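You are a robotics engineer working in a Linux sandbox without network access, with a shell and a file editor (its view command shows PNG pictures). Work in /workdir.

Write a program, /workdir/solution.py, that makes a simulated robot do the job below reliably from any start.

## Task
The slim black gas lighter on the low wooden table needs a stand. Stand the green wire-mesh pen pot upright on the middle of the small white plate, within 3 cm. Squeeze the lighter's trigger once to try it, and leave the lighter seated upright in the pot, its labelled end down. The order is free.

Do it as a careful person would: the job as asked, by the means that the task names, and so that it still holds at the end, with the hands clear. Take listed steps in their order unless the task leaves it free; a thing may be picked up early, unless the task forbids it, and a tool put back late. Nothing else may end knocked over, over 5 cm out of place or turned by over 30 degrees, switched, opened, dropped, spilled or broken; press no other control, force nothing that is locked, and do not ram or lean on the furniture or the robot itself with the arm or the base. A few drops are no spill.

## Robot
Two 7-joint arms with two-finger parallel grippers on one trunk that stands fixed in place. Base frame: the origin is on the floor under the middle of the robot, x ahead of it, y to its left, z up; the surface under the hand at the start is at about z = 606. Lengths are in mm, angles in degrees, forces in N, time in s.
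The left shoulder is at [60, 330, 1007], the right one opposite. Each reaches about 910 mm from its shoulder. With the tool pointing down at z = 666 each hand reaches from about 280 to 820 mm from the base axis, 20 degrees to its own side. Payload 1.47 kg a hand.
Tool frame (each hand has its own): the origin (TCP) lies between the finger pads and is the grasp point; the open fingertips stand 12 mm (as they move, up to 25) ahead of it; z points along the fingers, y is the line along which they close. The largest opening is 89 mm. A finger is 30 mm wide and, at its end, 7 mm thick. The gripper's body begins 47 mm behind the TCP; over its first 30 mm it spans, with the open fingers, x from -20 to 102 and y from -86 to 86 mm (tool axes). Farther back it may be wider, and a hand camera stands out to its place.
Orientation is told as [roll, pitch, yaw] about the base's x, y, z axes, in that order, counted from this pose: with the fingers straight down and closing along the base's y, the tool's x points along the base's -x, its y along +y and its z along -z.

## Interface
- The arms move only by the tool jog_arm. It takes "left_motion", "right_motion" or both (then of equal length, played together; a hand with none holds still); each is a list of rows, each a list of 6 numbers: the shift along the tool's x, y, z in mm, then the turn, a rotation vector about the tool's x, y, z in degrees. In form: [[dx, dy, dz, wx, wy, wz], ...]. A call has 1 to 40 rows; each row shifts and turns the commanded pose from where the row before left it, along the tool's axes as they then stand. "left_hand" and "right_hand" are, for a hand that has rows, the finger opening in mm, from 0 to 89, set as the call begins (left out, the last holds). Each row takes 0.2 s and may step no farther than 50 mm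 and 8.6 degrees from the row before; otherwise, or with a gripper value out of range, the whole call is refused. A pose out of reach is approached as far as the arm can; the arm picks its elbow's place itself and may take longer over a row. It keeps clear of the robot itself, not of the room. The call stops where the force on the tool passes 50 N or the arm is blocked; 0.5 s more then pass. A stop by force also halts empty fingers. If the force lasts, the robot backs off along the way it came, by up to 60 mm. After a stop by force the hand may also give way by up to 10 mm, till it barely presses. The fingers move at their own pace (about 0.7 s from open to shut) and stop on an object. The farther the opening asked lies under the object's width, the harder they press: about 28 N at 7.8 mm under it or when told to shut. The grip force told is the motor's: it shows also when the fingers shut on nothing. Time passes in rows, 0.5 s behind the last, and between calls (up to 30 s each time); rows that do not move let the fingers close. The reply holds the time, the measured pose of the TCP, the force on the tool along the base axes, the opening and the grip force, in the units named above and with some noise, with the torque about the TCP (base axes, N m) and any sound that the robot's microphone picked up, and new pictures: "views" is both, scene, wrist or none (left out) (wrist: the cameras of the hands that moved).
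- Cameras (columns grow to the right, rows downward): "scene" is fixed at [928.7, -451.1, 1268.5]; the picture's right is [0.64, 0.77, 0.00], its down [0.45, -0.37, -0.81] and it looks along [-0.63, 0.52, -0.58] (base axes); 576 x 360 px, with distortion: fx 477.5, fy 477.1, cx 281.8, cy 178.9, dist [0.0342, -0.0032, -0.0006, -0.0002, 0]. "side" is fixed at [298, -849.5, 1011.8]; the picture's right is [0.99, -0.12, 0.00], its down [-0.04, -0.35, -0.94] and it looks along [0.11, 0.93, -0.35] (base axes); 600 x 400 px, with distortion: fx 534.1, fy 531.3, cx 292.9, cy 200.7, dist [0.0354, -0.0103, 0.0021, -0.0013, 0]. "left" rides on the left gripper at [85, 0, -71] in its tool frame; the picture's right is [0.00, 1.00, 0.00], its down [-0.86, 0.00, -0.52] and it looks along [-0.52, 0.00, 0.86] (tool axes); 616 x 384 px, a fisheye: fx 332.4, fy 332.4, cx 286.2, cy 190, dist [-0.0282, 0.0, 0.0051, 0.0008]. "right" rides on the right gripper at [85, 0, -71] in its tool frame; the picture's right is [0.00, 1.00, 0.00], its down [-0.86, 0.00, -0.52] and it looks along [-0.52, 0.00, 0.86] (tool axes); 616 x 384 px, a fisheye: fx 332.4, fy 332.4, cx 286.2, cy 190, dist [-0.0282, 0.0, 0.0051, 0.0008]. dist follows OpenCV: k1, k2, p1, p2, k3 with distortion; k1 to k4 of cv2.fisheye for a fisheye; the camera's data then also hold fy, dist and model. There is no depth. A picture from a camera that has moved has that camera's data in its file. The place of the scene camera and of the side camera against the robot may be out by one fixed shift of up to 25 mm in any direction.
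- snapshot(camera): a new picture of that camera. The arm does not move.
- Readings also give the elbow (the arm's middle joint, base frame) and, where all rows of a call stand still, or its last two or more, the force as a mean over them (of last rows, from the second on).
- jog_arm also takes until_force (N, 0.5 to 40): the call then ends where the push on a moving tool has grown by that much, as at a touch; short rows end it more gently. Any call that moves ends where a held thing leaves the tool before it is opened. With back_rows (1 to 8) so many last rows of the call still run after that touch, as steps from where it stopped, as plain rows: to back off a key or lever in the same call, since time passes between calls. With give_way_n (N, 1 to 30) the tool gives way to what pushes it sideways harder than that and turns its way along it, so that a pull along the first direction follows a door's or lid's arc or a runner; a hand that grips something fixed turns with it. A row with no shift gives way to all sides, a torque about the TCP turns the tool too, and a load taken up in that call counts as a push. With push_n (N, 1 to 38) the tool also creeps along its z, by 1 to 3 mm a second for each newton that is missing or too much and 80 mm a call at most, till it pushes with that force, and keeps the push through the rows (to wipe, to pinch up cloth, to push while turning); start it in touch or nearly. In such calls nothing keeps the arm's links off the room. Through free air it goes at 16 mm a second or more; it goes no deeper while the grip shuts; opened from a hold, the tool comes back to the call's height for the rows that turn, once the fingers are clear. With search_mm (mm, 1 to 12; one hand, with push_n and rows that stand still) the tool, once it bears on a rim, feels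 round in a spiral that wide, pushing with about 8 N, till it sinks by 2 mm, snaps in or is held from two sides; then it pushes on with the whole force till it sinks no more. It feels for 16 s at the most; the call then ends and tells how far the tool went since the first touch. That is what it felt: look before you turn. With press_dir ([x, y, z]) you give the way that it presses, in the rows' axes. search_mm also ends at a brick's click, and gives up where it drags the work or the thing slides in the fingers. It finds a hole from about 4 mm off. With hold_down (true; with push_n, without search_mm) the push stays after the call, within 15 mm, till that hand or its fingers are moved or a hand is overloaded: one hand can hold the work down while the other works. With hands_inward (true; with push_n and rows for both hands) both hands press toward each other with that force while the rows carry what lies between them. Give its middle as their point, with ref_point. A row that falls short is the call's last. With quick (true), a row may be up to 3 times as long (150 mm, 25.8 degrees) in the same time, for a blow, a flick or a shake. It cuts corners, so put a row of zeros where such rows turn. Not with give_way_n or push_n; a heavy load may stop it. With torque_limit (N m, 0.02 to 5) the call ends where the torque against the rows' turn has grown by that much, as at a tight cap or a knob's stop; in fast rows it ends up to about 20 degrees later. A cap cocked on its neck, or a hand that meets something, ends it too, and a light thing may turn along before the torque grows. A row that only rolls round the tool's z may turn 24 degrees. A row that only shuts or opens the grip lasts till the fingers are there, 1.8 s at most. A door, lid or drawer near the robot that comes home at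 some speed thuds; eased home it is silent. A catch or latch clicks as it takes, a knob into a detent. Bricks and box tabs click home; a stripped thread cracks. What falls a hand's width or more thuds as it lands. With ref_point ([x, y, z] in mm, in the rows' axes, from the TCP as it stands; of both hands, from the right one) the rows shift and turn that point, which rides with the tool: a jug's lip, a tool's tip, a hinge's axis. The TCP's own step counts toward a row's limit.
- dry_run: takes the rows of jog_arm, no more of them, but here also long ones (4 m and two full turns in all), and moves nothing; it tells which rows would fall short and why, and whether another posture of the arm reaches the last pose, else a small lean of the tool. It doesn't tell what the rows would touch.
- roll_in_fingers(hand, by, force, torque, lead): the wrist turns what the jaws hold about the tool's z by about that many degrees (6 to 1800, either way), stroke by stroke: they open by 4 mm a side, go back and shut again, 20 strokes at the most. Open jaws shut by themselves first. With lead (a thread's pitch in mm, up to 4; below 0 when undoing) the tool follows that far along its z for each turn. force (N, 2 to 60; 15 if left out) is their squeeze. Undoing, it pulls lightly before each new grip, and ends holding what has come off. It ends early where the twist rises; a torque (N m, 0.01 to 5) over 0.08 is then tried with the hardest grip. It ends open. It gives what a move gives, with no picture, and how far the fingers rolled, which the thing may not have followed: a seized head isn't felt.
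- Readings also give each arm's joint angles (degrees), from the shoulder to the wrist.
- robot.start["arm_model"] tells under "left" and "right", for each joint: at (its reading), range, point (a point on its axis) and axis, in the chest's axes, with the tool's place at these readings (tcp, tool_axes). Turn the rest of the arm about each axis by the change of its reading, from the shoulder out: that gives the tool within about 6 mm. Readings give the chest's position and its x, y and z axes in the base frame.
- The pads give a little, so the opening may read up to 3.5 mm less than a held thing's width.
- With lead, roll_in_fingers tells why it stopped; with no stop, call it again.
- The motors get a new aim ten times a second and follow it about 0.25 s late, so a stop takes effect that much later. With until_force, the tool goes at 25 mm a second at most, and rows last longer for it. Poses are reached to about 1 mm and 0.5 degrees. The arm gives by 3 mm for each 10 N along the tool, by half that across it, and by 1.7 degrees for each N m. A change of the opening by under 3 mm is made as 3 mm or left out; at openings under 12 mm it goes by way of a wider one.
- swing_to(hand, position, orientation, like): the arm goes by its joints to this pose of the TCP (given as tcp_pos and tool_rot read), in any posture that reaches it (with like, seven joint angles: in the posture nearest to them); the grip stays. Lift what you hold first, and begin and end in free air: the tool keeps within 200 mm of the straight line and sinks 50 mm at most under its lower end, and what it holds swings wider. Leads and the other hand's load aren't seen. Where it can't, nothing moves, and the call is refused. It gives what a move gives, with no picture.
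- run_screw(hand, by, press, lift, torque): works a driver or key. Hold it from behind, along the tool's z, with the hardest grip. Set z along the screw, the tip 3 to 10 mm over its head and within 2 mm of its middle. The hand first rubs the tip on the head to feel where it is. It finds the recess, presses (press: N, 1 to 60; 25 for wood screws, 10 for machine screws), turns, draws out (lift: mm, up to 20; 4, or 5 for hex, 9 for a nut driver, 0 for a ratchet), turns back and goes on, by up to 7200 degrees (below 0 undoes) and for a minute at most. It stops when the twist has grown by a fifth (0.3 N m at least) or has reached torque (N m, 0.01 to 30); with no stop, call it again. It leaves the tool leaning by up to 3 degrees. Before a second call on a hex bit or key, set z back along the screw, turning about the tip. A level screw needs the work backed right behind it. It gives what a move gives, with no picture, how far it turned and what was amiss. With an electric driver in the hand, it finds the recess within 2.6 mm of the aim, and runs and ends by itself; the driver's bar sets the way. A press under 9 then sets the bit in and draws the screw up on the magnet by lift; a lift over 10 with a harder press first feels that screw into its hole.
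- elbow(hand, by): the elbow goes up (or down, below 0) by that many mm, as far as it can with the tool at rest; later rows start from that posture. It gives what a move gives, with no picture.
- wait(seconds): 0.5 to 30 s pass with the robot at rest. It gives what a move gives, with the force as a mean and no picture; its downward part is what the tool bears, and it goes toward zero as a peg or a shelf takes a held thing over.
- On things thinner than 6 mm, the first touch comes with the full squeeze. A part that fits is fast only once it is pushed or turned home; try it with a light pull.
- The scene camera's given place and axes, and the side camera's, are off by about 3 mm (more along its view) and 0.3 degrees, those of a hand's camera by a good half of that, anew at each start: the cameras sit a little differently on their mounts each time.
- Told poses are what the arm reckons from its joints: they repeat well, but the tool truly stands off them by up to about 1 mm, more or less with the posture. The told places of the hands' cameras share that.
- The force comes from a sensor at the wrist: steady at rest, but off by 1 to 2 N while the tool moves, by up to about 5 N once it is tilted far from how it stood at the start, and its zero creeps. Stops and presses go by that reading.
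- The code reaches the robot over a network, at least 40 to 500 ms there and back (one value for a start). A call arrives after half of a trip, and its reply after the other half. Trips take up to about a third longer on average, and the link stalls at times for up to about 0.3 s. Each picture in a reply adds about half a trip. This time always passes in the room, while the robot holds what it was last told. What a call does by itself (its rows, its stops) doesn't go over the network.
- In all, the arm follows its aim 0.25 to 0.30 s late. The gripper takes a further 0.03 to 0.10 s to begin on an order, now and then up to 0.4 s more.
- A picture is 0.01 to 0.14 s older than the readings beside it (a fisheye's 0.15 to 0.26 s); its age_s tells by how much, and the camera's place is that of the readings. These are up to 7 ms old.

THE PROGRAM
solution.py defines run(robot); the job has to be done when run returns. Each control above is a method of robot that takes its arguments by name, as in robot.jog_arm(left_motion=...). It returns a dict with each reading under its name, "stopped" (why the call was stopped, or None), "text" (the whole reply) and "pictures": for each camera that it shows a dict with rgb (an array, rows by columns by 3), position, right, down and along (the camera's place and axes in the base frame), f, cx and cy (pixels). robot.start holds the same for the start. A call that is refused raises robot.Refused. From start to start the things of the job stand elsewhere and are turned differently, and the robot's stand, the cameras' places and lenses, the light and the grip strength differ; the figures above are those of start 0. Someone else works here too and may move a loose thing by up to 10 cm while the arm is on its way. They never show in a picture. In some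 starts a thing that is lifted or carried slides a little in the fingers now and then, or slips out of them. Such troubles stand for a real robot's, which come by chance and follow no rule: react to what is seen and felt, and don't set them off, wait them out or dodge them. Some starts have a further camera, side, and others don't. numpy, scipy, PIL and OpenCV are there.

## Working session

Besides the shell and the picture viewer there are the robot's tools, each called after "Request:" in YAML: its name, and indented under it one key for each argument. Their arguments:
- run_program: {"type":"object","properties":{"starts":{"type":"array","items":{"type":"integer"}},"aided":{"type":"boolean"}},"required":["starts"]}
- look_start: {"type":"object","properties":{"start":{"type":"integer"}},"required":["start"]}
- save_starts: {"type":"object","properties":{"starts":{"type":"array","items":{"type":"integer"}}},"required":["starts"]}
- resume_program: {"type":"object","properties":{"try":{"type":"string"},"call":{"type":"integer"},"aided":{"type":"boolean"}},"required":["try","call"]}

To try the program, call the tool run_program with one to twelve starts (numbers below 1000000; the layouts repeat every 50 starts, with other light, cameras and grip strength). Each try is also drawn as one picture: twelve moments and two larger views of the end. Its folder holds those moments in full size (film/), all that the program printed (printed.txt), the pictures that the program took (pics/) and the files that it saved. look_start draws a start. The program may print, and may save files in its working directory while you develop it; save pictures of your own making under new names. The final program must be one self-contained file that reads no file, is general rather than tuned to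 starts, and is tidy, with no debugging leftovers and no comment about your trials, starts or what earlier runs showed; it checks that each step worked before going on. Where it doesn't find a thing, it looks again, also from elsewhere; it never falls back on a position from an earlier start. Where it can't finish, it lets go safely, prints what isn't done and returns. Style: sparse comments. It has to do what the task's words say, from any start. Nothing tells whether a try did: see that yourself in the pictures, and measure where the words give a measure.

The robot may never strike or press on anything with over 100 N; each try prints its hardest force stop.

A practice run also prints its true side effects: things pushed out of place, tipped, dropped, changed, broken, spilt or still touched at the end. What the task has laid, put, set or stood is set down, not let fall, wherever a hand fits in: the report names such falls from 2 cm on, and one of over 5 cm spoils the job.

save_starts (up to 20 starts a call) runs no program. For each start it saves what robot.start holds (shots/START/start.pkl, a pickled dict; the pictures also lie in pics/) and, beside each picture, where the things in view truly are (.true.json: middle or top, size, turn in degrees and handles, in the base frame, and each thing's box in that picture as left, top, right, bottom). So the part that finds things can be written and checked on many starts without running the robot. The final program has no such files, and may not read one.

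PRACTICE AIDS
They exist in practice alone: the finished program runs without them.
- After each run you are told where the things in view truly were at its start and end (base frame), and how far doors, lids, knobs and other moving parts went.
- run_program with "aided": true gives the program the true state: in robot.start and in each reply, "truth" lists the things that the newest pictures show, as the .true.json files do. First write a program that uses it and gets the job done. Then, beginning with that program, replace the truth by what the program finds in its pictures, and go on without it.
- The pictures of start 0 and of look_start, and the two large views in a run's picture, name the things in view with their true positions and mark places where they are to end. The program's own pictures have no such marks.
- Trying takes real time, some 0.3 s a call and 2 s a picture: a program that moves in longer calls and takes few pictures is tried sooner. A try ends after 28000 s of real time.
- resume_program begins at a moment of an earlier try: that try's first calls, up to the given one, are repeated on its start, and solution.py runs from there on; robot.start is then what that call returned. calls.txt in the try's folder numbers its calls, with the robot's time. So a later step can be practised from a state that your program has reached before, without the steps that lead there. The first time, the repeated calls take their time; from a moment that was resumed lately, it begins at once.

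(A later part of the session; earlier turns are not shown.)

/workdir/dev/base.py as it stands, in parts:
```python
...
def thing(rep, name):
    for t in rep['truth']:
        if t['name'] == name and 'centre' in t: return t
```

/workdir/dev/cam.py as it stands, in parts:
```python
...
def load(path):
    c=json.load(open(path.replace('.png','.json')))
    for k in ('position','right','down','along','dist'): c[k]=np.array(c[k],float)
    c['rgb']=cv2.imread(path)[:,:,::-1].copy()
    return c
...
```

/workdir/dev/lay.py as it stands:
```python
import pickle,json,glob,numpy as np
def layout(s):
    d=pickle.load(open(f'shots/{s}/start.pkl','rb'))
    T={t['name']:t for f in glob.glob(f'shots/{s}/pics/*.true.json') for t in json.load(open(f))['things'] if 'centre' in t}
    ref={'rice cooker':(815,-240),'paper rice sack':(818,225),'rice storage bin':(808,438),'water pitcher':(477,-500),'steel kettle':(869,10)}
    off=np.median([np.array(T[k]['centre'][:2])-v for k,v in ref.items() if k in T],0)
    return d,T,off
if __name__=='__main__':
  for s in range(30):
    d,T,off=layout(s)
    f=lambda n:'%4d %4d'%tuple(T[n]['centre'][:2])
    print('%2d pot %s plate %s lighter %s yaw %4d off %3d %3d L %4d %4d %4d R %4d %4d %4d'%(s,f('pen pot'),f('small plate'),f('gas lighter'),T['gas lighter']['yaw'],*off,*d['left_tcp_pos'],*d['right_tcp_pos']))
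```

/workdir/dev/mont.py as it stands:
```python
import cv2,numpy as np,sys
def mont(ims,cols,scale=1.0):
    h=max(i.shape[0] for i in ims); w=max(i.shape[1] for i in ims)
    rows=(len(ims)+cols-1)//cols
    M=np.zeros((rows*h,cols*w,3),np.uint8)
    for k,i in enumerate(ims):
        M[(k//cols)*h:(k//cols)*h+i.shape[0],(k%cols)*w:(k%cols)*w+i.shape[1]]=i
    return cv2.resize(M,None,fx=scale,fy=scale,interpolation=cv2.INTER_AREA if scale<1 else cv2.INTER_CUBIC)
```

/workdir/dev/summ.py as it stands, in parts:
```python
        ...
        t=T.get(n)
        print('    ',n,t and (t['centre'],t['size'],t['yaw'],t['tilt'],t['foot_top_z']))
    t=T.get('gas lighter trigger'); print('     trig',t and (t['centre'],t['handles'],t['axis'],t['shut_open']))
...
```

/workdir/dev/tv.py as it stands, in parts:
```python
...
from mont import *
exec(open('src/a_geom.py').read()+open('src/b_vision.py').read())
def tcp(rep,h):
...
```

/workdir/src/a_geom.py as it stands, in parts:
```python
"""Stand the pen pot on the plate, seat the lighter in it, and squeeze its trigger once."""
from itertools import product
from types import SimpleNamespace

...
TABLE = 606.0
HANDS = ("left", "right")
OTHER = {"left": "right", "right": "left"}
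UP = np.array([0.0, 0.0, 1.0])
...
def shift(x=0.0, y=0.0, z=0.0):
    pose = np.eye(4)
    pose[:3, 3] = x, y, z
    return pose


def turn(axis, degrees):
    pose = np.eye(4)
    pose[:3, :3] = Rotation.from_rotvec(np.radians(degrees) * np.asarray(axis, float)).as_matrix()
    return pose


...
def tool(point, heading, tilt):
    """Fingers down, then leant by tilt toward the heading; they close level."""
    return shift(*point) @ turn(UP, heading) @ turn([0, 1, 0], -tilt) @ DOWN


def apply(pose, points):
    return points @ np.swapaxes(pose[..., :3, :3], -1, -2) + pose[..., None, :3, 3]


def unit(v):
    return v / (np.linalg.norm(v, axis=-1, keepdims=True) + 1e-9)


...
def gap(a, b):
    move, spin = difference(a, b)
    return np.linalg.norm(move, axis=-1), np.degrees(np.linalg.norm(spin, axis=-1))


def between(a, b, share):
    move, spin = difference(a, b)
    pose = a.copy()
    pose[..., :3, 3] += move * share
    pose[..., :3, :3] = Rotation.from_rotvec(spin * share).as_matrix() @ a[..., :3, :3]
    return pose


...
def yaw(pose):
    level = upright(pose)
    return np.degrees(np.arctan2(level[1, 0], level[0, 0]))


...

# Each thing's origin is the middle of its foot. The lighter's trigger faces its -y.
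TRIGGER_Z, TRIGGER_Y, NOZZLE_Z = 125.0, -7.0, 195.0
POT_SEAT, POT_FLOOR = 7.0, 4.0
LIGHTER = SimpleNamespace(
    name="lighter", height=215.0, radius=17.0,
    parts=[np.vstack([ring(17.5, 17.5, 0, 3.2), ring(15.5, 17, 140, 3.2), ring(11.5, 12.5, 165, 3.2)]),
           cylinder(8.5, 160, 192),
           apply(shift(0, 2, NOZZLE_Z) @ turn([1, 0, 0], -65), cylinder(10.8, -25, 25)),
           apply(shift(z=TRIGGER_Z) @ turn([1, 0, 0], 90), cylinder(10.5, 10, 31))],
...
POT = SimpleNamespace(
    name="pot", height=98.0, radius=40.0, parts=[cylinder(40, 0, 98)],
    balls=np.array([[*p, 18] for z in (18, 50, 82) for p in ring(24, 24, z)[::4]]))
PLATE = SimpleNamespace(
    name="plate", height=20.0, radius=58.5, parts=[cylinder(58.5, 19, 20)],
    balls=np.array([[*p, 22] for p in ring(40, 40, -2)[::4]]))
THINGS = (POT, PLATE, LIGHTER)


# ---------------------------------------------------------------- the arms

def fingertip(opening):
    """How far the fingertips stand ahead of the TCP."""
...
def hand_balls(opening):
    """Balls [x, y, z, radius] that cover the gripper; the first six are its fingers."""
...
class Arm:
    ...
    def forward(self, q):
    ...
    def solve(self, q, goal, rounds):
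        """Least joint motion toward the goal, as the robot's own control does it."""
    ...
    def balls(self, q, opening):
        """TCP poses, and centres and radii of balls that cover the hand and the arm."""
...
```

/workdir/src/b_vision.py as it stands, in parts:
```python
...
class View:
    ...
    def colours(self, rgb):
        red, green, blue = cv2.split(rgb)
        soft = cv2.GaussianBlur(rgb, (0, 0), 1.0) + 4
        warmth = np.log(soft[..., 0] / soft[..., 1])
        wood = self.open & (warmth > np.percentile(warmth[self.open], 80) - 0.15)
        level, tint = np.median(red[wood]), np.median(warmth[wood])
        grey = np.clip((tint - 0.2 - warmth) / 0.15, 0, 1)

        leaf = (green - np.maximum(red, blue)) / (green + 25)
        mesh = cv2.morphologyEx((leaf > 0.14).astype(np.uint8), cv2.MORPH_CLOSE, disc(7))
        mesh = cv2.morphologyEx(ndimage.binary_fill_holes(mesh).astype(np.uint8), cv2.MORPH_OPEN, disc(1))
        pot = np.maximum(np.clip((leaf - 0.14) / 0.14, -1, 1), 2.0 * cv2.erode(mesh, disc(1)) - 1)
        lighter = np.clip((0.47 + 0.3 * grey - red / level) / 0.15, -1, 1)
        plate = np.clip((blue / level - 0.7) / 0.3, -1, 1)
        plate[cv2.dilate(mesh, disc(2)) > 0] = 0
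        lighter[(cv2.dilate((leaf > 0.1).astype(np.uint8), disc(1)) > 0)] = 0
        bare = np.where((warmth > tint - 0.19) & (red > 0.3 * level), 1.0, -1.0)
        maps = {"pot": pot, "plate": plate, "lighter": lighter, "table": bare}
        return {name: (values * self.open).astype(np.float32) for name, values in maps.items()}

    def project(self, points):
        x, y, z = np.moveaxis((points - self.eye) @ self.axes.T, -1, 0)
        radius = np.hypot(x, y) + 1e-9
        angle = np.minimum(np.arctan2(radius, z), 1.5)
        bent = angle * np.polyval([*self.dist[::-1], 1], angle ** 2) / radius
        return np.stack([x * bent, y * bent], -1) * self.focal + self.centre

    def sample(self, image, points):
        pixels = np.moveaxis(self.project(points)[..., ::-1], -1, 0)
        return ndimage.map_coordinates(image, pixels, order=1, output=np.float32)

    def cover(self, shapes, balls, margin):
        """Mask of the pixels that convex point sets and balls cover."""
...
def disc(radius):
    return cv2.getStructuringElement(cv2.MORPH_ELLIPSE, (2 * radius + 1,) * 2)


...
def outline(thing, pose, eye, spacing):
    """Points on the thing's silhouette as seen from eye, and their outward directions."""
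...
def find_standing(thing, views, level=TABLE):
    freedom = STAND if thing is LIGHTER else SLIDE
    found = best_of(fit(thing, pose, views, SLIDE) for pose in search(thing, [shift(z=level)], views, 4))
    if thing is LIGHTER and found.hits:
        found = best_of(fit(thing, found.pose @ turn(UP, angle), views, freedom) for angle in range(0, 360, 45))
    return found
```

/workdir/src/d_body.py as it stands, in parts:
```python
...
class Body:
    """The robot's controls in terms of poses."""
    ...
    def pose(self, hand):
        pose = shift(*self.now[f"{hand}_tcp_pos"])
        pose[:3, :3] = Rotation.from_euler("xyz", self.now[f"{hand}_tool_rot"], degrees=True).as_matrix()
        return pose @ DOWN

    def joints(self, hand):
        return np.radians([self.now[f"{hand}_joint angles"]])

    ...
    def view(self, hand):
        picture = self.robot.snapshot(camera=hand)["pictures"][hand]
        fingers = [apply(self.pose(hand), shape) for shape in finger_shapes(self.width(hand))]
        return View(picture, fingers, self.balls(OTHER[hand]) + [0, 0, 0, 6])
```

```bash
cd /workdir; cat runs/008_start60/log.txt; cat runs/008_start60/calls.txt | cut -c1-150; python - <<'E'
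import sys,glob; sys.path.insert(0,'dev')
from mont import *
f=[p for p in sorted(glob.glob('runs/008_start60/pics/*.png')) if '000_' not in p]
cv2.imwrite('v/a.png',mont([cv2.imread(p) for p in f],2))
E
```

```text
   #1 t2 jog_a l [390, 190, 960] J [-19, -12, 36, 126, 11, 78, -168] w 88.8 F [0.3, 0.8, 0.1] left joints allow a turn about the tool's z of: [10.0, -360.0]
   #2 t5 jog_a r [390, -190, 960] J [-78, 36, 110, 125, -24, 83, -134] w 88.8 F [0.2, -0.1, 0.2] right joints allow a turn about the tool's z of: [330.0, -90.0]
  [[36, 37, -33, 70, 21, 103, -175], [14, 33, 2, 71, 5, 100, -165], [-5, 37, 31, 71, -8, 100, -156], [-18, 44, 54, 70, -21, 103, -147], [6, 34, 13, 71, 0, 100, -162], [22, 34, -10, 71, 11, 101, -169]] [0. 0. 0. 0. 0. 0.]
   #5 t7 swing l [560, 170, 960] J [-5, 36, 31, 71, -8, 100, -156] w 88.8 F [0.0, 0.2, -0.1]
  swing err [ 0.1 -0.3 -0.2  0.3  0.3 -0.3 -0.3] (np.float64(0.4123105625617495), np.float64(0.29896592058261673))
  [[36, 37, -33, 70, 21, 103, -175], [14, 33, 2, 71, 6, 100, -165], [-5, 37, 31, 71, -8, 100, -156], [-18, 44, 54, 70, -21, 103, -147], [6, 34, 13, 71, 0, 100, -162], [22, 34, -10, 71, 11, 101, -169]] [0. 0. 0. 0. 0. 0.]
   #6 t10 swing r [560, -170, 960] J [14, 33, 1, 71, 6, 100, -165] w 88.8 F [-0.1, 0.2, -0.2]
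  swing err [ 0.3 -0.  -0.6 -0.1  0.4  0.1 -0.3] (np.float64(0.1732050807569107), np.float64(0.10745991196765178))
  [[43, -16, -41, 129, -10, 79, -172], [-1, -12, 0, 129, 0, 78, 179], [-39, -15, 34, 129, 7, 78, 172], [-67, -25, 58, 128, 18, 81, 161], [-5, -12, 3, 129, 0, 78, 178], [2, -12, -3, 129, -1, 78, 179]] [0. 0. 0. 0. 0. 0.]
   #9 t18 swing l [400, 340, 960] J [-38, -14, 34, 129, 7, 79, 172] w 88.8 F [0.2, 0.7, -0.3]
  swing err [ 0.9  0.4 -0.9 -0.1 -0.2  0.2 -0. ] (np.float64(0.5099019513592717), np.float64(0.3299097645294917))
  [[43, -16, -41, 129, -10, 79, -172], [-1, -12, 0, 129, 0, 78, 179], [-39, -15, 34, 129, 7, 78, 172], [-67, -25, 58, 128, 18, 81, 161], [-5, -12, 3, 129, 0, 78, 178], [2, -12, -3, 129, -1, 78, 179]] [0. 0. 0. 0. 0. 0.]
   #10 t25 swing r [400, -340, 959] J [-19, -12, 16, 129, 3, 78, 176] w 88.8 F [0.1, 0.4, 0.3]
  swing err [-17.3  -0.5  16.1   0.    3.1   0.1  -3. ] (np.float64(0.860232526704227), np.float64(0.14142134726243033))
cpu 0 s, 13 calls
1 2.4 s jog_arm
2 4.8 s jog_arm
3 4.9 s snapshot
4 5.1 s snapshot
5 7.0 s swing_to
6 10.1 s swing_to
7 10.1 s snapshot
8 10.3 s snapshot
9 17.5 s swing_to
10 25.0 s swing_to
11 25.1 s snapshot
12 25.2 s snapshot
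```

View /workdir/v/a.png

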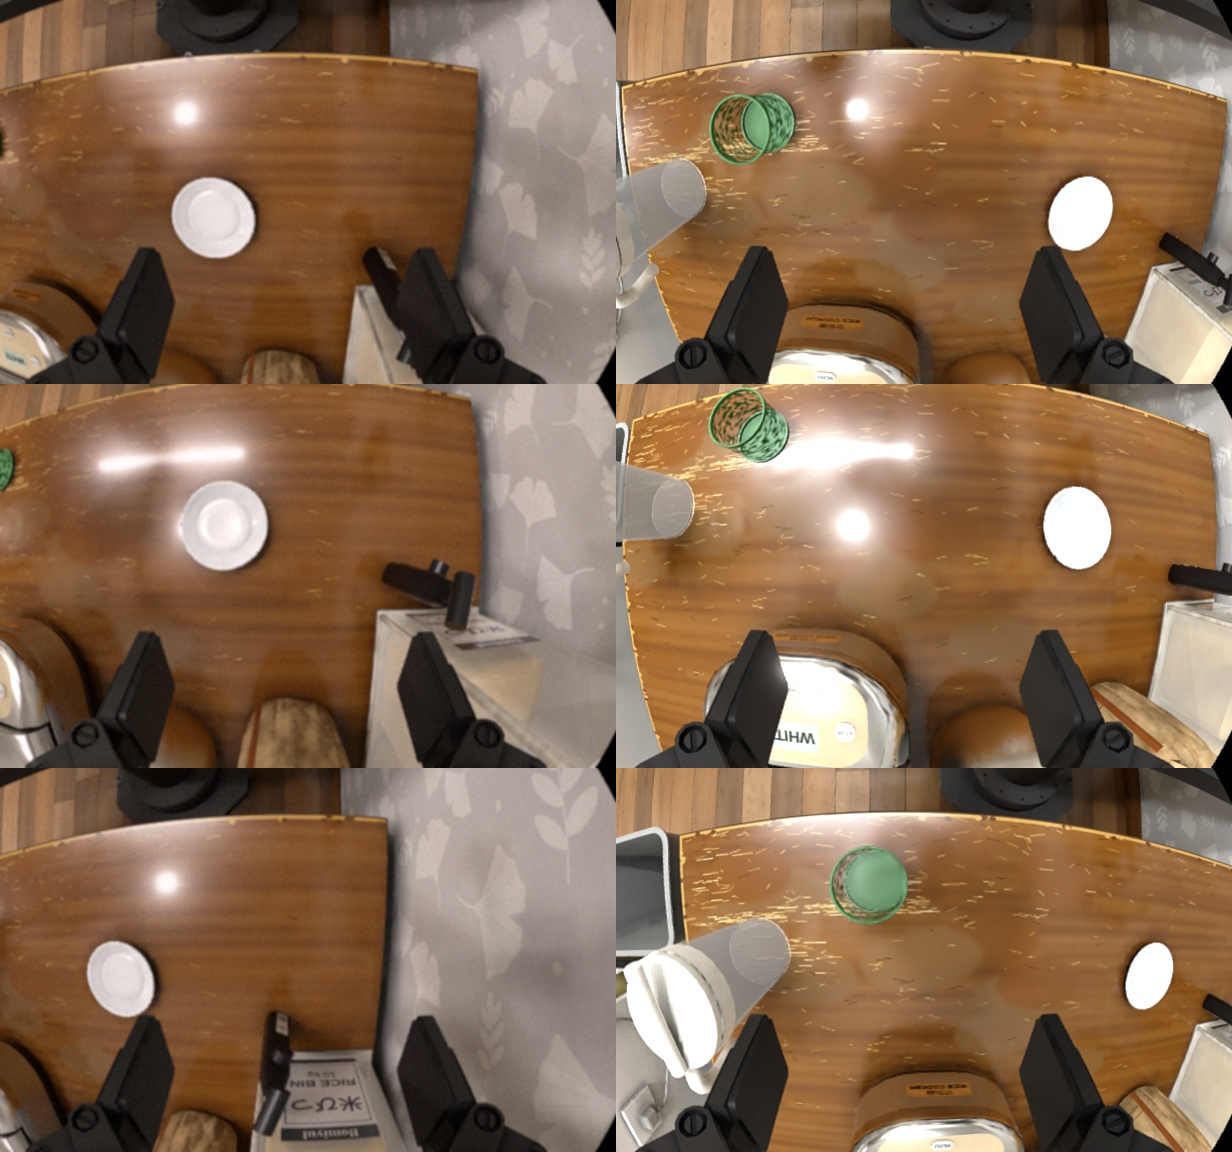

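```bash
cd /workdir; cat > src/c_room.py <<'E'


# ---------------------------------------------------------------- the room

class Room:
    """Where the table is bare. Whatever else covers it counts as a column without a top."""

    CELL, CORNER, LOW = 5.0, np.array([-300.0, -900.0]), 190.0

    def __init__(self, views, shapes):
        grid = np.moveaxis(np.indices((270, 360)), 0, -1) * self.CELL + self.CORNER
        maps = [view.maps["table"] * ~view.cover(shapes, [], 6) for view in views]

        def covered(height):
            points = np.dstack([grid, np.full(grid.shape[:2], TABLE + height)])
            looks = np.array([view.sample(image, points) for view, image in zip(views, maps)])
            bare, known = (looks > 0.5).any(0), (np.abs(looks) > 0.5).any(0)
            nearest = ndimage.distance_transform_edt(~known, return_distances=False, return_indices=True)
            return ndimage.binary_opening(np.pad(~bare[tuple(nearest)], 3, "edge"), disc(2))[3:-3, 3:-3]

        tall = covered(0)
        labels = ndimage.label(ndimage.binary_opening(~tall, disc(3)))[0]
        table = labels == np.bincount(labels[labels > 0]).argmax()
        width = table.sum(0) > 12
        edge = int(np.median(table.argmax(0)[width])) + 6
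        tall[:edge + 8] &= ~width
        tall[:edge] = ~width
        self.table = ndimage.distance_transform_edt(table) * self.CELL
        self.tall = self.distances(tall)
        # Shiny sides mirror the table, so such things show only higher up.
        self.low = self.distances(tall | covered(140) & (self.tall < 130) & (np.indices(tall.shape)[0] > edge + 12))

    def distances(self, mask):
        return (ndimage.distance_transform_edt(~mask) - ndimage.distance_transform_edt(mask)) * self.CELL

    def at(self, field, points):
        cells = np.moveaxis((points[..., :2] - self.CORNER) / self.CELL, -1, 0)
        return ndimage.map_coordinates(field, cells, order=1, mode="nearest")
E
cat > dev/tr.py <<'E'
import sys,pickle,json,glob,time; sys.path.insert(0,'dev')
from mont import *
from lay import layout
for f in ('a_geom','b_vision','c_room','d_body'): exec(open(f'src/{f}.py').read())
NAMES={'pot':'pen pot','plate':'small plate','lighter':'gas lighter'}
def truepose(th,t):
    return shift(*t['centre'][:2],t['foot_top_z'][0])@turn(UP,t['yaw'])@shift(y=-2 if th is LIGHTER else 0)
def replay_views(L):
    class R: start=L[0][2]
    b=Body(R); out=[]
    for i,(n,kw,rep) in enumerate(L):
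        if isinstance(rep,str): continue
        if n=='snapshot':
            b.robot=SimpleNamespace(snapshot=lambda camera:rep); v=b.view(kw['camera']); v.rgb=rep['pictures'][kw['camera']]['rgb']; v.call=i; v.hand=kw['camera']; v.truth=rep.get('truth'); v.tcp=b.pose(v.hand); out.append(v)
        else: b.now=rep
    return out
def showroom(room,off):
    im=np.zeros(room.tall.shape+(3,),np.uint8); im[room.table>0]=(60,110,160); im[room.low<=0]=(150,150,0); im[room.tall<=0]=(200,200,200)
    im=cv2.resize(im,None,fx=2,fy=2,interpolation=cv2.INTER_NEAREST)
    P=lambda x,y:(int((y+off[1]+900)/2.5),int((x+off[0]+300)/2.5))
    for x0,y0,x1,y1 in ((608,350,1008,525),(630,-367,1000,-112),(740,157,896,293),(270,-640,1050,537)): cv2.rectangle(im,P(x0,y0),P(x1,y1),(0,0,255),1)
    cv2.circle(im,P(477,-500),22,(0,0,255),1); cv2.circle(im,P(869,10),38,(0,0,255),1)
    return im[130:,60:-60]
def draw(v,items,sc=1):
    im=np.ascontiguousarray(v.rgb[:,:,::-1]).copy(); im[~v.open]=im[~v.open]//2+[70,0,70]
    im=cv2.resize(im,None,fx=sc,fy=sc,interpolation=cv2.INTER_CUBIC)
    for th,T in items:
        if T is None: continue
        p,n=outline(th,T,v.eye,3.)
        for u in (v.project(p)+.5)*sc-.5: cv2.circle(im,(int(u[0]*8),int(u[1]*8)),6,(0,255,255),-1,cv2.LINE_AA,3)
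    return im
if __name__=='__main__':
    L=pickle.load(open('runs/008_start60/log.pkl','rb')); vs=replay_views(L); d,T,off=layout(10)
    shapes=[apply(truepose(th,T[NAMES[th.name]]),p) for th in THINGS for p in th.parts]
    t0=time.time(); ims=[showroom(Room(vs[:n],shapes),off) for n in (2,4,6)]; print(time.time()-t0)
    ims+=[cv2.cvtColor(((v.maps['table']+1)*127).astype(np.uint8),cv2.COLOR_GRAY2BGR) for v in vs[1:4]]
    cv2.imwrite('v/a.png',mont(ims,3,0.8))
    for th in THINGS:
        for n in (2,4,6):
            f=find_standing(th,vs[:n]); t=truepose(th,T[NAMES[th.name]]); print(th.name,n,np.round((f.pose-t)[:2,3],1),round(yaw(f.pose)-yaw(t)),round(f.quality,2),round(f.hits))
E
python dev/tr.py
```

```text
0.2281177043914795
pot 2 [ 0.  -3.9] -176 0.74 88
pot 4 [-0.1 -3.8] -176 0.65 173
pot 6 [ 1.1 -2. ] -176 0.61 218
plate 2 [-1.5 -0.6] -166 0.52 120
plate 4 [4.4 2.5] -166 0.44 204
plate 6 [0.3 2.2] -166 0.44 298
lighter 2 [ 1.5 -0.9] 3 0.79 180
lighter 4 [ 2.4 -0.7] 1 0.76 336
lighter 6 [ 2.7 -0.4] 2 0.76 472
```

View /workdir/v/a.png

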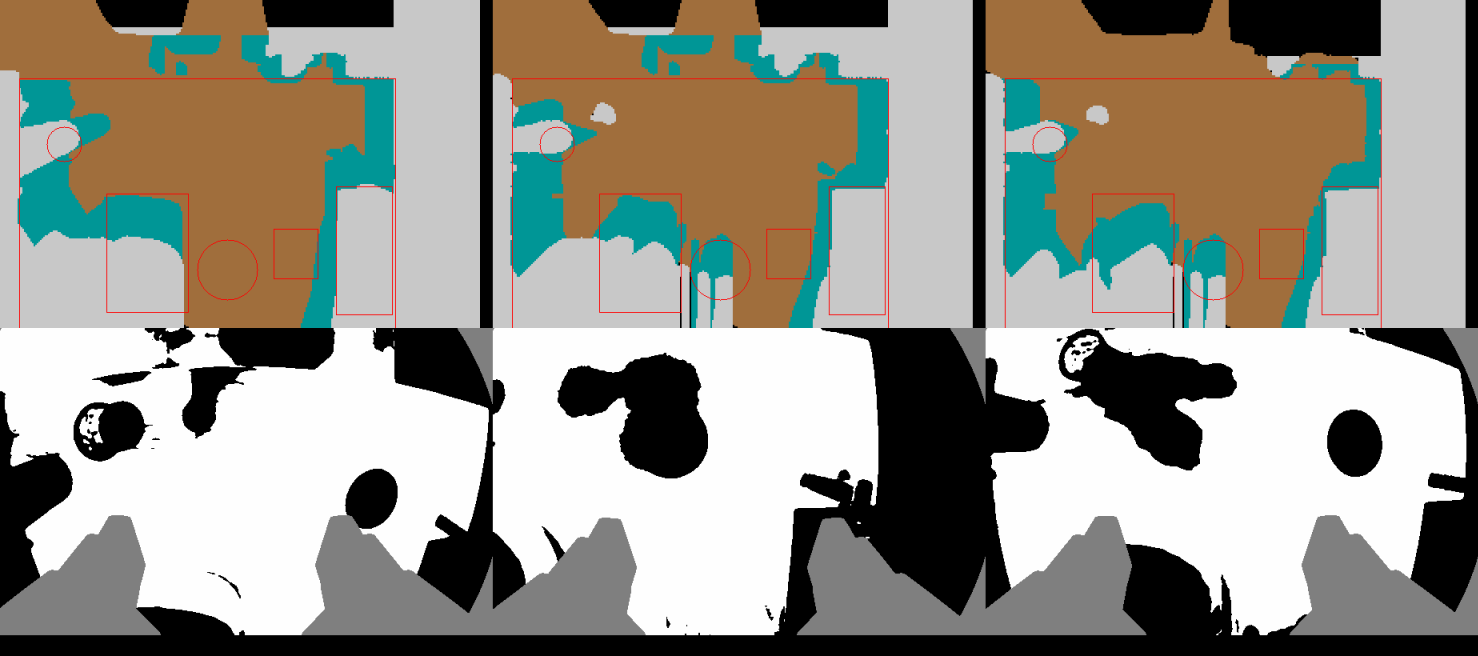

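```bash
cd /workdir; cat > dev/f1.py <<'E'
import sys,glob; sys.path.insert(0,'dev')
from mont import *
fs=sorted(glob.glob('runs/008_start60/pics/*.png')); fs=[f for f in fs if '000_' not in f]
fs=[fs[2],fs[3],'shots/19/pics/000_left.png','shots/11/pics/000_left.png','shots/28/pics/000_right.png']
ims=[]
for f in fs:
    im=cv2.imread(f); m=cv2.GaussianBlur(cv2.medianBlur(im,7).astype(np.float32),(0,0),1.5); b,g,r=cv2.split(m)
    hue=(g-b)/np.maximum(r-b,5); sat=(r-b)/(r+5); w=sat>np.percentile(sat,60); h0=np.median(hue[w])
    l=np.log(cv2.medianBlur(im[...,1],7)+5.0); e=cv2.GaussianBlur(np.abs(cv2.GaussianBlur(l,(0,0),1.5)-cv2.GaussianBlur(l,(0,0),5)),(0,0),5)
    cm=lambda a:cv2.applyColorMap(np.clip(a*255,0,255).astype(np.uint8),cv2.COLORMAP_JET)
    ims+=[im,cm((hue-h0)/0.4+.5),cm(sat/np.median(sat[w])/1.2),cm(e/0.06)]
cv2.imwrite('v/a.png',mont(ims,4,0.62))
E
python dev/f1.py
```

```text
(no output)
```

View /workdir/v/a.png

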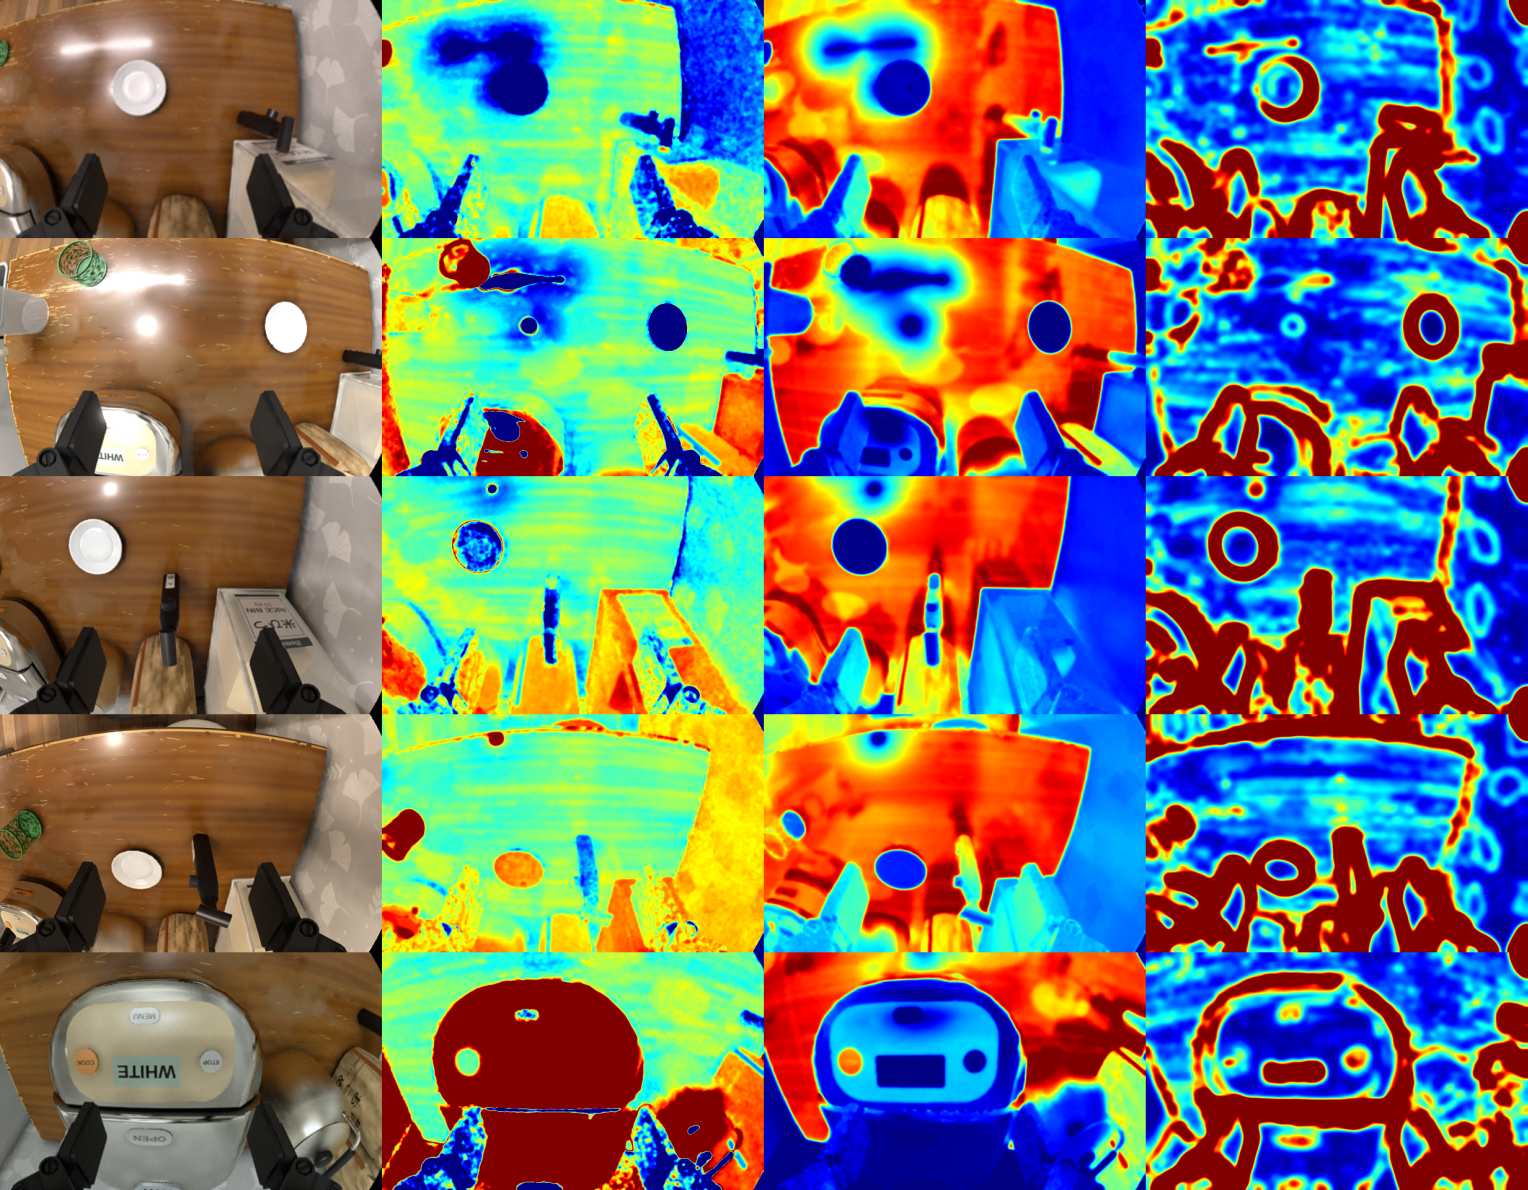

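```bash
cd /workdir; python - <<'E'
s=open('src/b_vision.py').read()
old='''        bare = np.where((warmth > tint - 0.19) & (red > 0.3 * level), 1.0, -1.0)
'''
new='''
        red, green, blue = cv2.split(cv2.GaussianBlur(cv2.medianBlur(rgb, 5), (0, 0), 2))
        hue, richness = (green - blue) / np.maximum(red - blue, 5), (red - blue) / (red + 5)
        bare = (hue < np.median(hue[wood]) + 0.045) & (richness > 0.65 * np.median(richness[wood]))
        bare = np.where(bare & (red > 0.3 * level), 1.0, -1.0)
'''
assert old in s
open('src/b_vision.py','w').write(s.replace(old,new))
E
cat > src/c_room.py <<'E'


# ---------------------------------------------------------------- the room

class Room:
    """Where the table is bare. Whatever else covers it counts as a column without a top."""

    CELL, CORNER, LOW = 5.0, np.array([-300.0, -900.0]), 190.0

    def __init__(self, views, placed):
        grid = np.moveaxis(np.indices((270, 360)), 0, -1) * self.CELL + self.CORNER
        shapes = [apply(pose, part) for thing, pose in placed for part in thing.parts]
        maps = [view.maps["table"] * ~view.cover(shapes, [], 6) for view in views]
        under = np.zeros(grid.shape[:2], bool)
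        for x, y, _, radius in [ball for thing, pose in placed for ball in balls_of(thing, pose)]:
            under |= np.linalg.norm(grid - [x, y], axis=2) < radius + 8
        near = int((345 - self.CORNER[0]) / self.CELL)

        def covered(height):
            points = np.dstack([grid, np.full(under.shape, TABLE + height)])
            looks = np.array([view.sample(image, points) for view, image in zip(views, maps)])
            bare, known = (looks > 0.5).any(0) | under, (np.abs(looks) > 0.5).any(0) | under
            nearest = ndimage.distance_transform_edt(~known, return_distances=False, return_indices=True)
            bare = ndimage.median_filter(bare[tuple(nearest)], 5)
            # Next to the robot there is floor instead of table; only the walls go on there.
            span = bare[near:near + 5].any(0)
            bare[:near] = np.logical_or.accumulate(span) & np.logical_or.accumulate(span[::-1])[::-1]
            return ~ndimage.binary_fill_holes(bare)

        tall = covered(0)
        self.tall = self.distances(tall)
        # Shiny sides mirror the table, so such things show only higher up.
        self.low = self.distances(tall | covered(140))

    def distances(self, mask):
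        return (ndimage.distance_transform_edt(~mask) - ndimage.distance_transform_edt(mask)) * self.CELL

    def at(self, field, points):
        cells = np.moveaxis((points[..., :2] - self.CORNER) / self.CELL, -1, 0)
        return ndimage.map_coordinates(field, cells, order=1, mode="nearest")
E
python - <<'E'
s=open('/workdir/src/a_geom.py').read()
s=s.replace('''THINGS = (POT, PLATE, LIGHTER)
''','''THINGS = (POT, PLATE, LIGHTER)


def balls_of(thing, pose):
    return np.c_[apply(pose, thing.balls[:, :3]), thing.balls[:, 3]]
''')
open('/workdir/src/a_geom.py','w').write(s)
s=open('/workdir/dev/tr.py').read()
s=s[:s.index("if __name__")].replace("im[room.table>0]=","im[:]=")+'''if __name__=='__main__':
    L=pickle.load(open('runs/008_start60/log.pkl','rb')); vs=replay_views(L); d,T,off=layout(10)
    placed=[(th,truepose(th,T[NAMES[th.name]])) for th in THINGS]
    ims=[showroom(Room(vs[:2],[]),off)]+[showroom(Room(vs[:n],placed),off) for n in (2,4,6)]
    for s in (11,19,28,3,7,18,23,26):
        d,T,off=layout(s); placed=[(th,truepose(th,T[NAMES[th.name]])) for th in THINGS]
        vs=replay_views([('start',{},d)]+[('snapshot',{'camera':h},d) for h in HANDS]); ims.append(showroom(Room(vs,placed),off))
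    cv2.imwrite('v/a.png',mont(ims,4,0.6))
'''
open('/workdir/dev/tr.py','w').write(s)
E
python dev/tr.py
```

```text
(no output)
```

View /workdir/v/a.png

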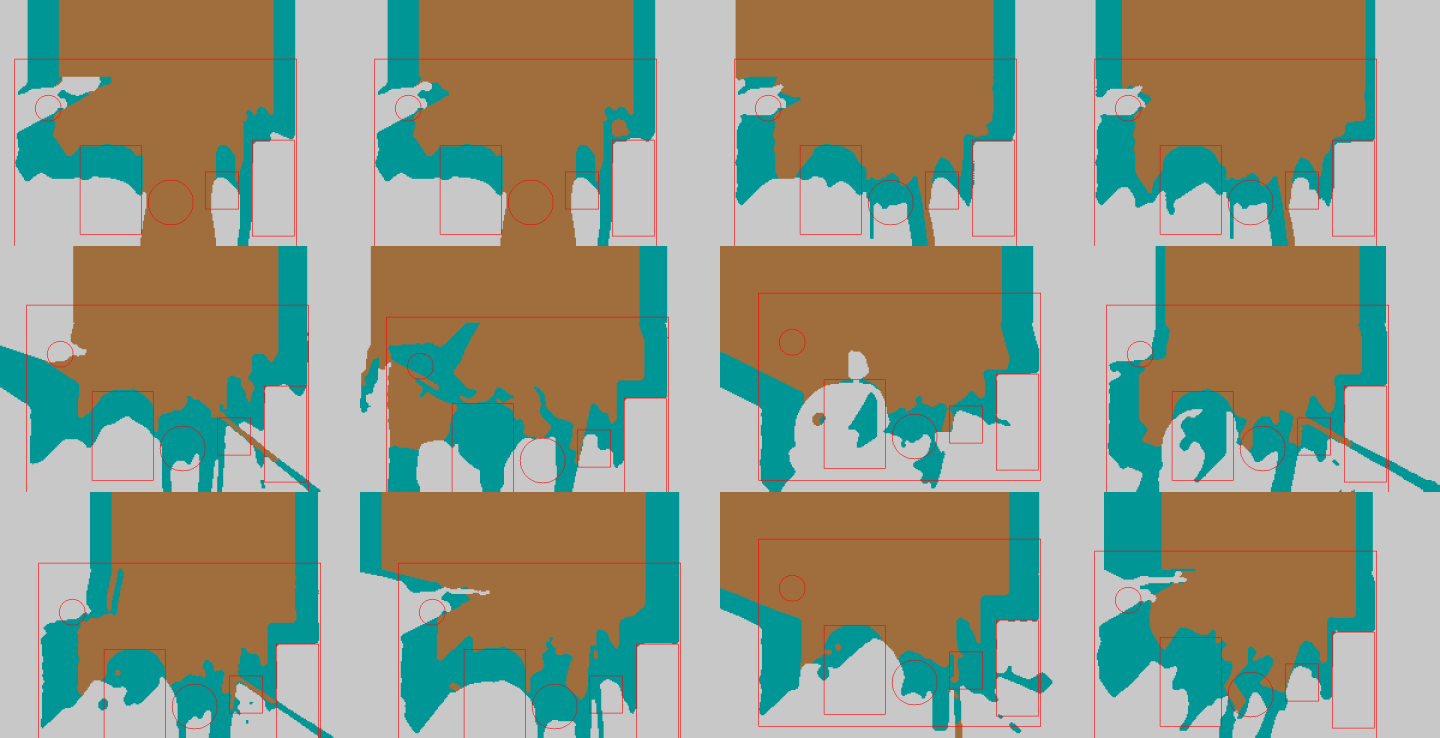

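```bash
cd /workdir; python - <<'E'
s=open('src/b_vision.py').read()
old=s[s.index("        red, green, blue = cv2.split(cv2.GaussianBlur(cv2.medianBlur(rgb, 5)"):s.index('        maps = {"pot"')]
new='''        red, green, blue = cv2.split(ndimage.median_filter(rgb, (7, 7, 1)))
        hue, richness = (green - blue) / np.maximum(red - blue, 5), (red - blue) / (red + 5)
        bare = np.where(hue < np.median(hue[wood]) + 0.045, 1.0, -0.6)
        bare[(richness < 0.65 * np.median(richness[wood])) | (red < 0.3 * level)] = -1
'''
new=new.replace("ndimage.median_filter(rgb, (7, 7, 1))","cv2.GaussianBlur(cv2.medianBlur(rgb.astype(np.uint8), 9) * np.float32(1), (0, 0), 2)")
open('src/b_vision.py','w').write(s.replace(old,new))
s=open('src/c_room.py').read()
s=s.replace('''            return ~ndimage.binary_fill_holes(bare)
''','''            solid = ~bare & (looks < -0.8).any(0) & ~(np.abs(looks + 0.6) < 0.1).any(0)
            return cv2.morphologyEx(np.uint8(solid | ~ndimage.binary_fill_holes(bare)), cv2.MORPH_OPEN, disc(3)) > 0
''')
open('src/c_room.py','w').write(s)
E
python dev/tr.py
```

```text
(no output)
```

View /workdir/v/a.png

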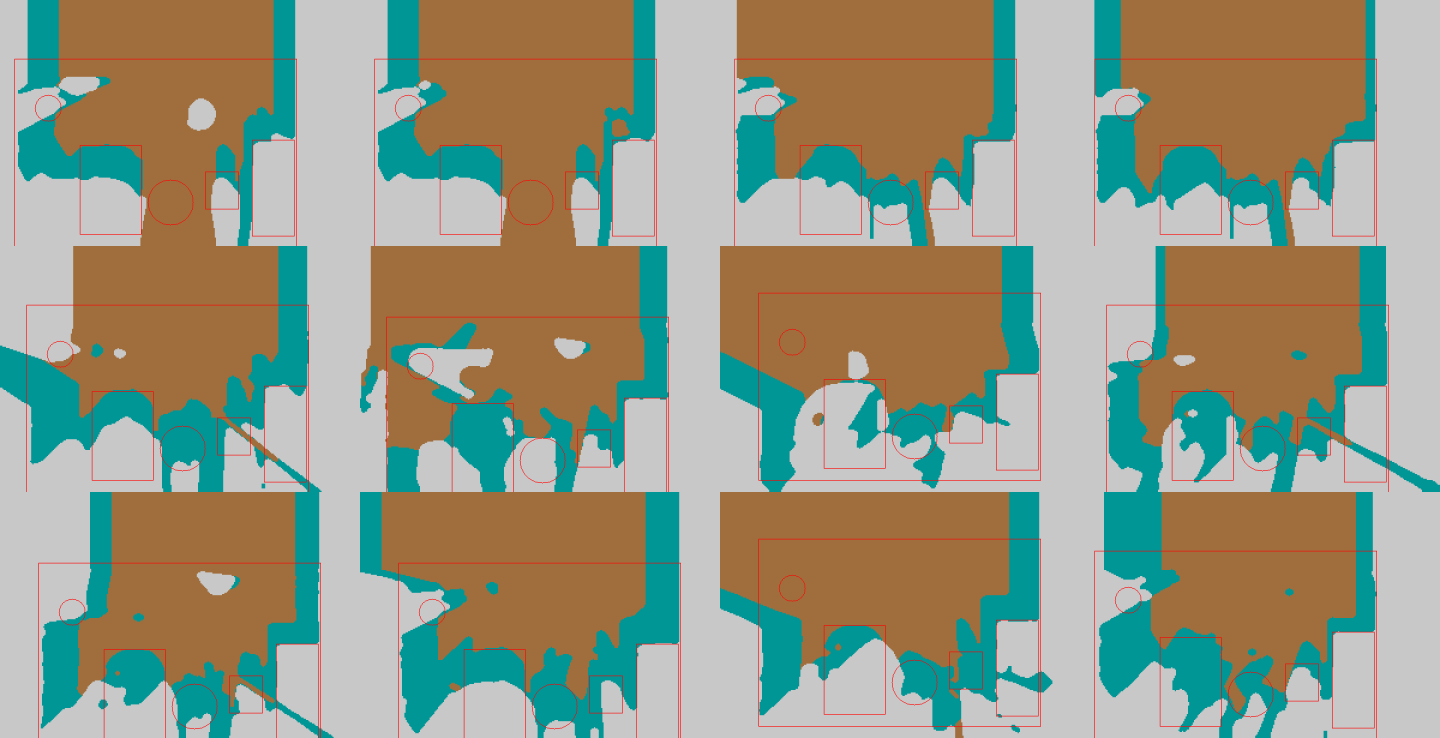

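```bash
cd /workdir; python - <<'E'
s=open('src/c_room.py').read()
s=s.replace("solid = ~bare & (looks < -0.8).any(0) & ~(np.abs(looks + 0.6) < 0.1).any(0)","solid = ~bare & ((looks < -0.8).sum(0) > 1)")
open('src/c_room.py','w').write(s)
s=open('src/a_geom.py').read()
s=s.replace('''from itertools import product
''','''from dataclasses import dataclass
from itertools import product
''')
s=s.replace('''# Each thing's origin is the middle of its foot. The lighter's trigger faces its -y.
''','''@dataclass(eq=False)
class Thing:
    """Convex parts for seeing it and balls for avoiding it, about the middle of its foot."""
    name: str
    height: float
    parts: list
    balls: np.ndarray


# The lighter's trigger faces its -y.
''')
s=s.replace("= SimpleNamespace(\n    name=","= Thing(\n    name=").replace(" radius=17.0,","").replace(" radius=40.0,","").replace(" radius=58.5,","")
open('src/a_geom.py','w').write(s)
E
cat > src/e_plan.py <<'E'


# ---------------------------------------------------------------- planning

STANDOFF, TRANSIT, CARRY, OVER_RIM = 60.0, 920.0, 32.0, 130.0


@dataclass(eq=False)
class Grasp:
    pose: np.ndarray
    opening: float
    widths: tuple
    cost: float


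def nozzle_grasp(heading, tilt):
    height = 168.5 + 25.5 * np.cos(np.radians(tilt)) + 15 * np.sin(np.radians(abs(tilt)))
    return Grasp(tool([0, 2, height], heading, tilt), 50, (15, 27), abs(tilt) / 25)


RIM_GRASPS = [Grasp(turn(UP, angle) @ tool([0, 39, 88], heading, tilt), 36, (0.6, 14), abs(tilt) / 8)
              for angle, heading, tilt in product(range(0, 360, 30), (0, 180), (0, -15, 15))]
SIDE_GRASPS = [Grasp(tool([0, 0, 78], heading, tilt), 89, (72, 86), 0)
               for heading, tilt in product((0, 180), (-45, -35, 35, 45))]
NOZZLE_GRASPS = [nozzle_grasp(heading, tilt) for heading, tilt in product((-90, 90), range(-45, 61, 15))]
BODY_GRASPS = [Grasp(tool([0, 0, 80], heading, tilt) @ shift(z=-8), 65, (27, 42), 0)
               for heading, tilt in product(range(0, 360, 90), (45, 55, 65))]
TRIGGER_GRASPS = [Grasp(tool([0, TRIGGER_Y, TRIGGER_Z + 4], heading, tilt) @ shift(z=-5), 75, (39, 54),
                        abs(abs(tilt) - 52) / 20)
                  for heading, tilt in product((0, 180), (-52, 44, 52, 62))]


def way_in(poses):
    """Tool poses high over, just short of, and at each grasp."""
    short = poses @ shift(z=-STANDOFF)
    high = short.copy()
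    high[..., 2, 3] = np.maximum(short[..., 2, 3] + 30, TRANSIT)
    return [high, short, poses]


def way_across(start, held, goals, hover, side, level):
    """Tool poses that lift the held thing and take it, level mm up and side mm aside, over its goal."""
    end = goals @ np.linalg.inv(held)
    over = shift(z=hover) @ end
    line = (goals - start @ held)[:, :3, 3] * [1, 1, 0]
    near = over.copy()
    near[:, :3, 3] -= unit(line) * np.minimum(np.linalg.norm(line, axis=1, keepdims=True) / 2, 90)
    via = between(start, near, 0.5)
    via[:, :3, 3] += side[:, None] * np.cross(UP, unit(line))
    via[:, 2, 3] = (end - goals)[:, 2, 3] + TABLE + level
    lift = start.copy()
    lift[:, 2, 3] = np.maximum(start[:, 2, 3], via[:, 2, 3])
    return [lift, via, near, over, end]


def nearest(centres, radii, balls):
    square = (centres ** 2).sum(-1)[..., None] + (balls[:, :3] ** 2).sum(-1) - 2 * centres @ balls[:, :3].T
    return ((np.sqrt(np.maximum(square, 0)) - balls[:, 3]).min(-1) - radii).min(-1)


class Planner:
    """Prices the motions of one arm by how near they come to things and to the joints' limits."""

    NO_WAY = 1000.0
    # Margins to: low clutter, tall clutter, table, own stand, other arm, joint limits, the aim, each thing.
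    WEIGHT = np.array([2.5, 12, 12, 12, 12, 10, 0, 10, 10, 10])
    SOFTNESS = np.array([25.0, 15, 4, 15, 20, 6, 1, 8, 6, 10])

    def __init__(self, body, hand, room, where):
        self.arm, self.hand, self.room, self.where = body.arms[hand], hand, room, where
        self.now, self.other = body.joints(hand), body.balls(OTHER[hand])

    def margins(self, q, opening, target=None, held=None):
        pose, centres, radii = self.arm.balls(q, opening)
        free = np.minimum(q - self.arm.limits[:, 0], self.arm.limits[:, 1] - q).min(1)
        if held is not None:
            centres = np.concatenate([centres, apply(pose @ held, target.balls[:, :3])], 1)
            radii = np.r_[radii, target.balls[:, 3]]
        x, y, z = np.moveaxis(centres, -1, 0)
        low = np.hypot(np.maximum(self.room.at(self.room.low, centres), 0),
                       np.maximum(z - TABLE - self.room.LOW, 0))
        stand = np.minimum(np.hypot(np.maximum(x - 175, 0), np.maximum(z - 745, 0)), x + 150)
        posts = np.hypot(np.hypot(x - 60, np.abs(y) - 330), np.maximum(z - 1040, 0)) - 75
        stand[:, :22] = np.minimum(stand, posts)[:, :22]
        columns = [(v - radii).min(1) for v in (low, self.room.at(self.room.tall, centres), z - TABLE, stand)]
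        columns += [nearest(centres, radii, self.other), np.degrees(free), np.ones(len(q))]
        for thing in THINGS:
            first = 6 if thing is target else 0
            if thing not in self.where or (thing is target and held is not None):
                columns.append(np.full(len(q), 99.0))
            else:
                columns.append(nearest(centres[:, first:], radii[first:], balls_of(thing, self.where[thing])))
        return np.stack(columns, 1), pose

    def price(self, margins):
        cost = self.WEIGHT * np.exp(-np.maximum(margins / self.SOFTNESS, -2))
        return cost.sum(1) + self.NO_WAY * (margins[:, 1:] < 0).any(1)

    def follow(self, q, poses, opening, target=None, held=None):
        """Postures at the end of straight moves through the poses, and the least margins on the way."""
        least, last = np.inf, self.arm.forward(q)[0]
        for pose in poses:
            distance, angle = gap(last, pose)
            for share in np.linspace(0, 1, int(np.max(distance / 55 + angle / 25)) + 2)[1:]:
                aim = between(last, pose, share)
                q = self.arm.solve(q, aim, 2)
                margins, reached = self.margins(q, opening, target, held)
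                margins[:, 6] = 3 - gap(reached, aim)[0]
                least = np.minimum(least, margins)
            last = pose
        return q, least

    def swing(self, q, opening):
        """Price of going by the joints from the present posture to each of q."""
        start, end = self.arm.forward(self.now)[0][:, :3, 3], self.arm.forward(q)[0][:, :3, 3]
        least = np.inf
        for share in np.linspace(0, 1, 13)[1:]:
            margins, pose = self.margins(self.now + share * (q - self.now), opening)
            stray = np.linalg.norm(pose[:, :3, 3] - start - share * (end - start), axis=1)
            margins[:, 6] = np.minimum(170 - stray, pose[:, 2, 3] - np.minimum(start, end)[:, 2] + 40)
            least = np.minimum(least, margins)
        return self.price(least) / 2 + self.NO_WAY * (least[:, 1:] < 0).any(1) + np.abs(q - self.now).sum(1) / 12

    def postures(self, goals, opening):
        q, index = self.arm.postures(goals)
        margins, reached = self.margins(q, opening)
        distance, angle = gap(reached, goals[index])
        good = (distance < 1) & (angle < 0.5) & (margins[:, 1:] > 0).all(1)
        return q[good], index[good], margins[good]

    def travel(self, goals, costs):
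        """The best of the goals to swing the open hand to."""
        q, index, margins = self.postures(goals, 89)
        total = costs[index] + self.price(margins) + self.swing(q, 89)
        return min((SimpleNamespace(cost=c, pose=goals[i], posture=p) for c, i, p in zip(total, index, q)),
                   key=lambda plan: plan.cost, default=SimpleNamespace(cost=np.inf))

    def approaches(self, thing, grasps, swing=True):
        """Ways to get the fingers round the thing, the cheapest first."""
        opening = grasps[0].opening
        high, short, poses = way_in(self.where[thing] @ np.array([grasp.pose for grasp in grasps]))
        first, index, _ = self.postures(high, opening)
        if not len(first):
            return []
        q, above = self.follow(first, [short[index]], opening)
        q, close = self.follow(q, [poses[index]], opening, thing)
        total = self.price(np.minimum(above, close)) + [grasps[i].cost for i in index]
        total += self.swing(first, opening) if swing else 0
        return [SimpleNamespace(cost=total[k], hand=self.hand, grasp=grasps[index[k]], high=high[index[k]],
                                posture=first[k], end=q[k]) for k in np.argsort(total) if total[k] < self.NO_WAY]

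    def carries(self, thing, q, held, opening, goals, costs, hover):
        """For each start posture and pose in the hand: the price and the poses of the best way to a goal."""
        ways = [(0, CARRY, 0), (140, CARRY, 0.7), (-140, CARRY, 0.7), (0, OVER_RIM, 2.0)]
        start, goal, way = np.indices((len(q), len(goals), len(ways))).reshape(3, -1)
        side, level, extra = np.array(ways)[way].T
        poses = way_across(self.arm.forward(q)[0][start], held[start], goals[goal], hover, side, level)
        now, lifting = self.follow(q[start], poses[:1], opening, thing)
        now, across = self.follow(now, poses[1:4], opening, thing, held[start])
        others = {other: pose for other, pose in self.where.items() if other is not thing}
        known, self.where = self.where, others
        now, down = self.follow(now, poses[4:], opening)
        self.where = known
        lifting[:, 7 + THINGS.index(thing)] = 99
        spin = gap(poses[0], poses[4])[1]
        total = (self.price(np.minimum(lifting, np.minimum(across, down))) + costs[goal] + extra + spin / 120
                 + self.NO_WAY * (spin > 170))
        best = total.reshape(len(q), -1).argmin(1) + np.arange(len(q)) * (len(total) // len(q))
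        return [SimpleNamespace(cost=total[k], goal=goals[goal[k]], poses=[pose[k] for pose in poses]) for k in best]
E
python - <<'E'
exec(open('/workdir/src/a_geom.py').read())
print(len(hand_balls(50)))
E
```

```text
16
```

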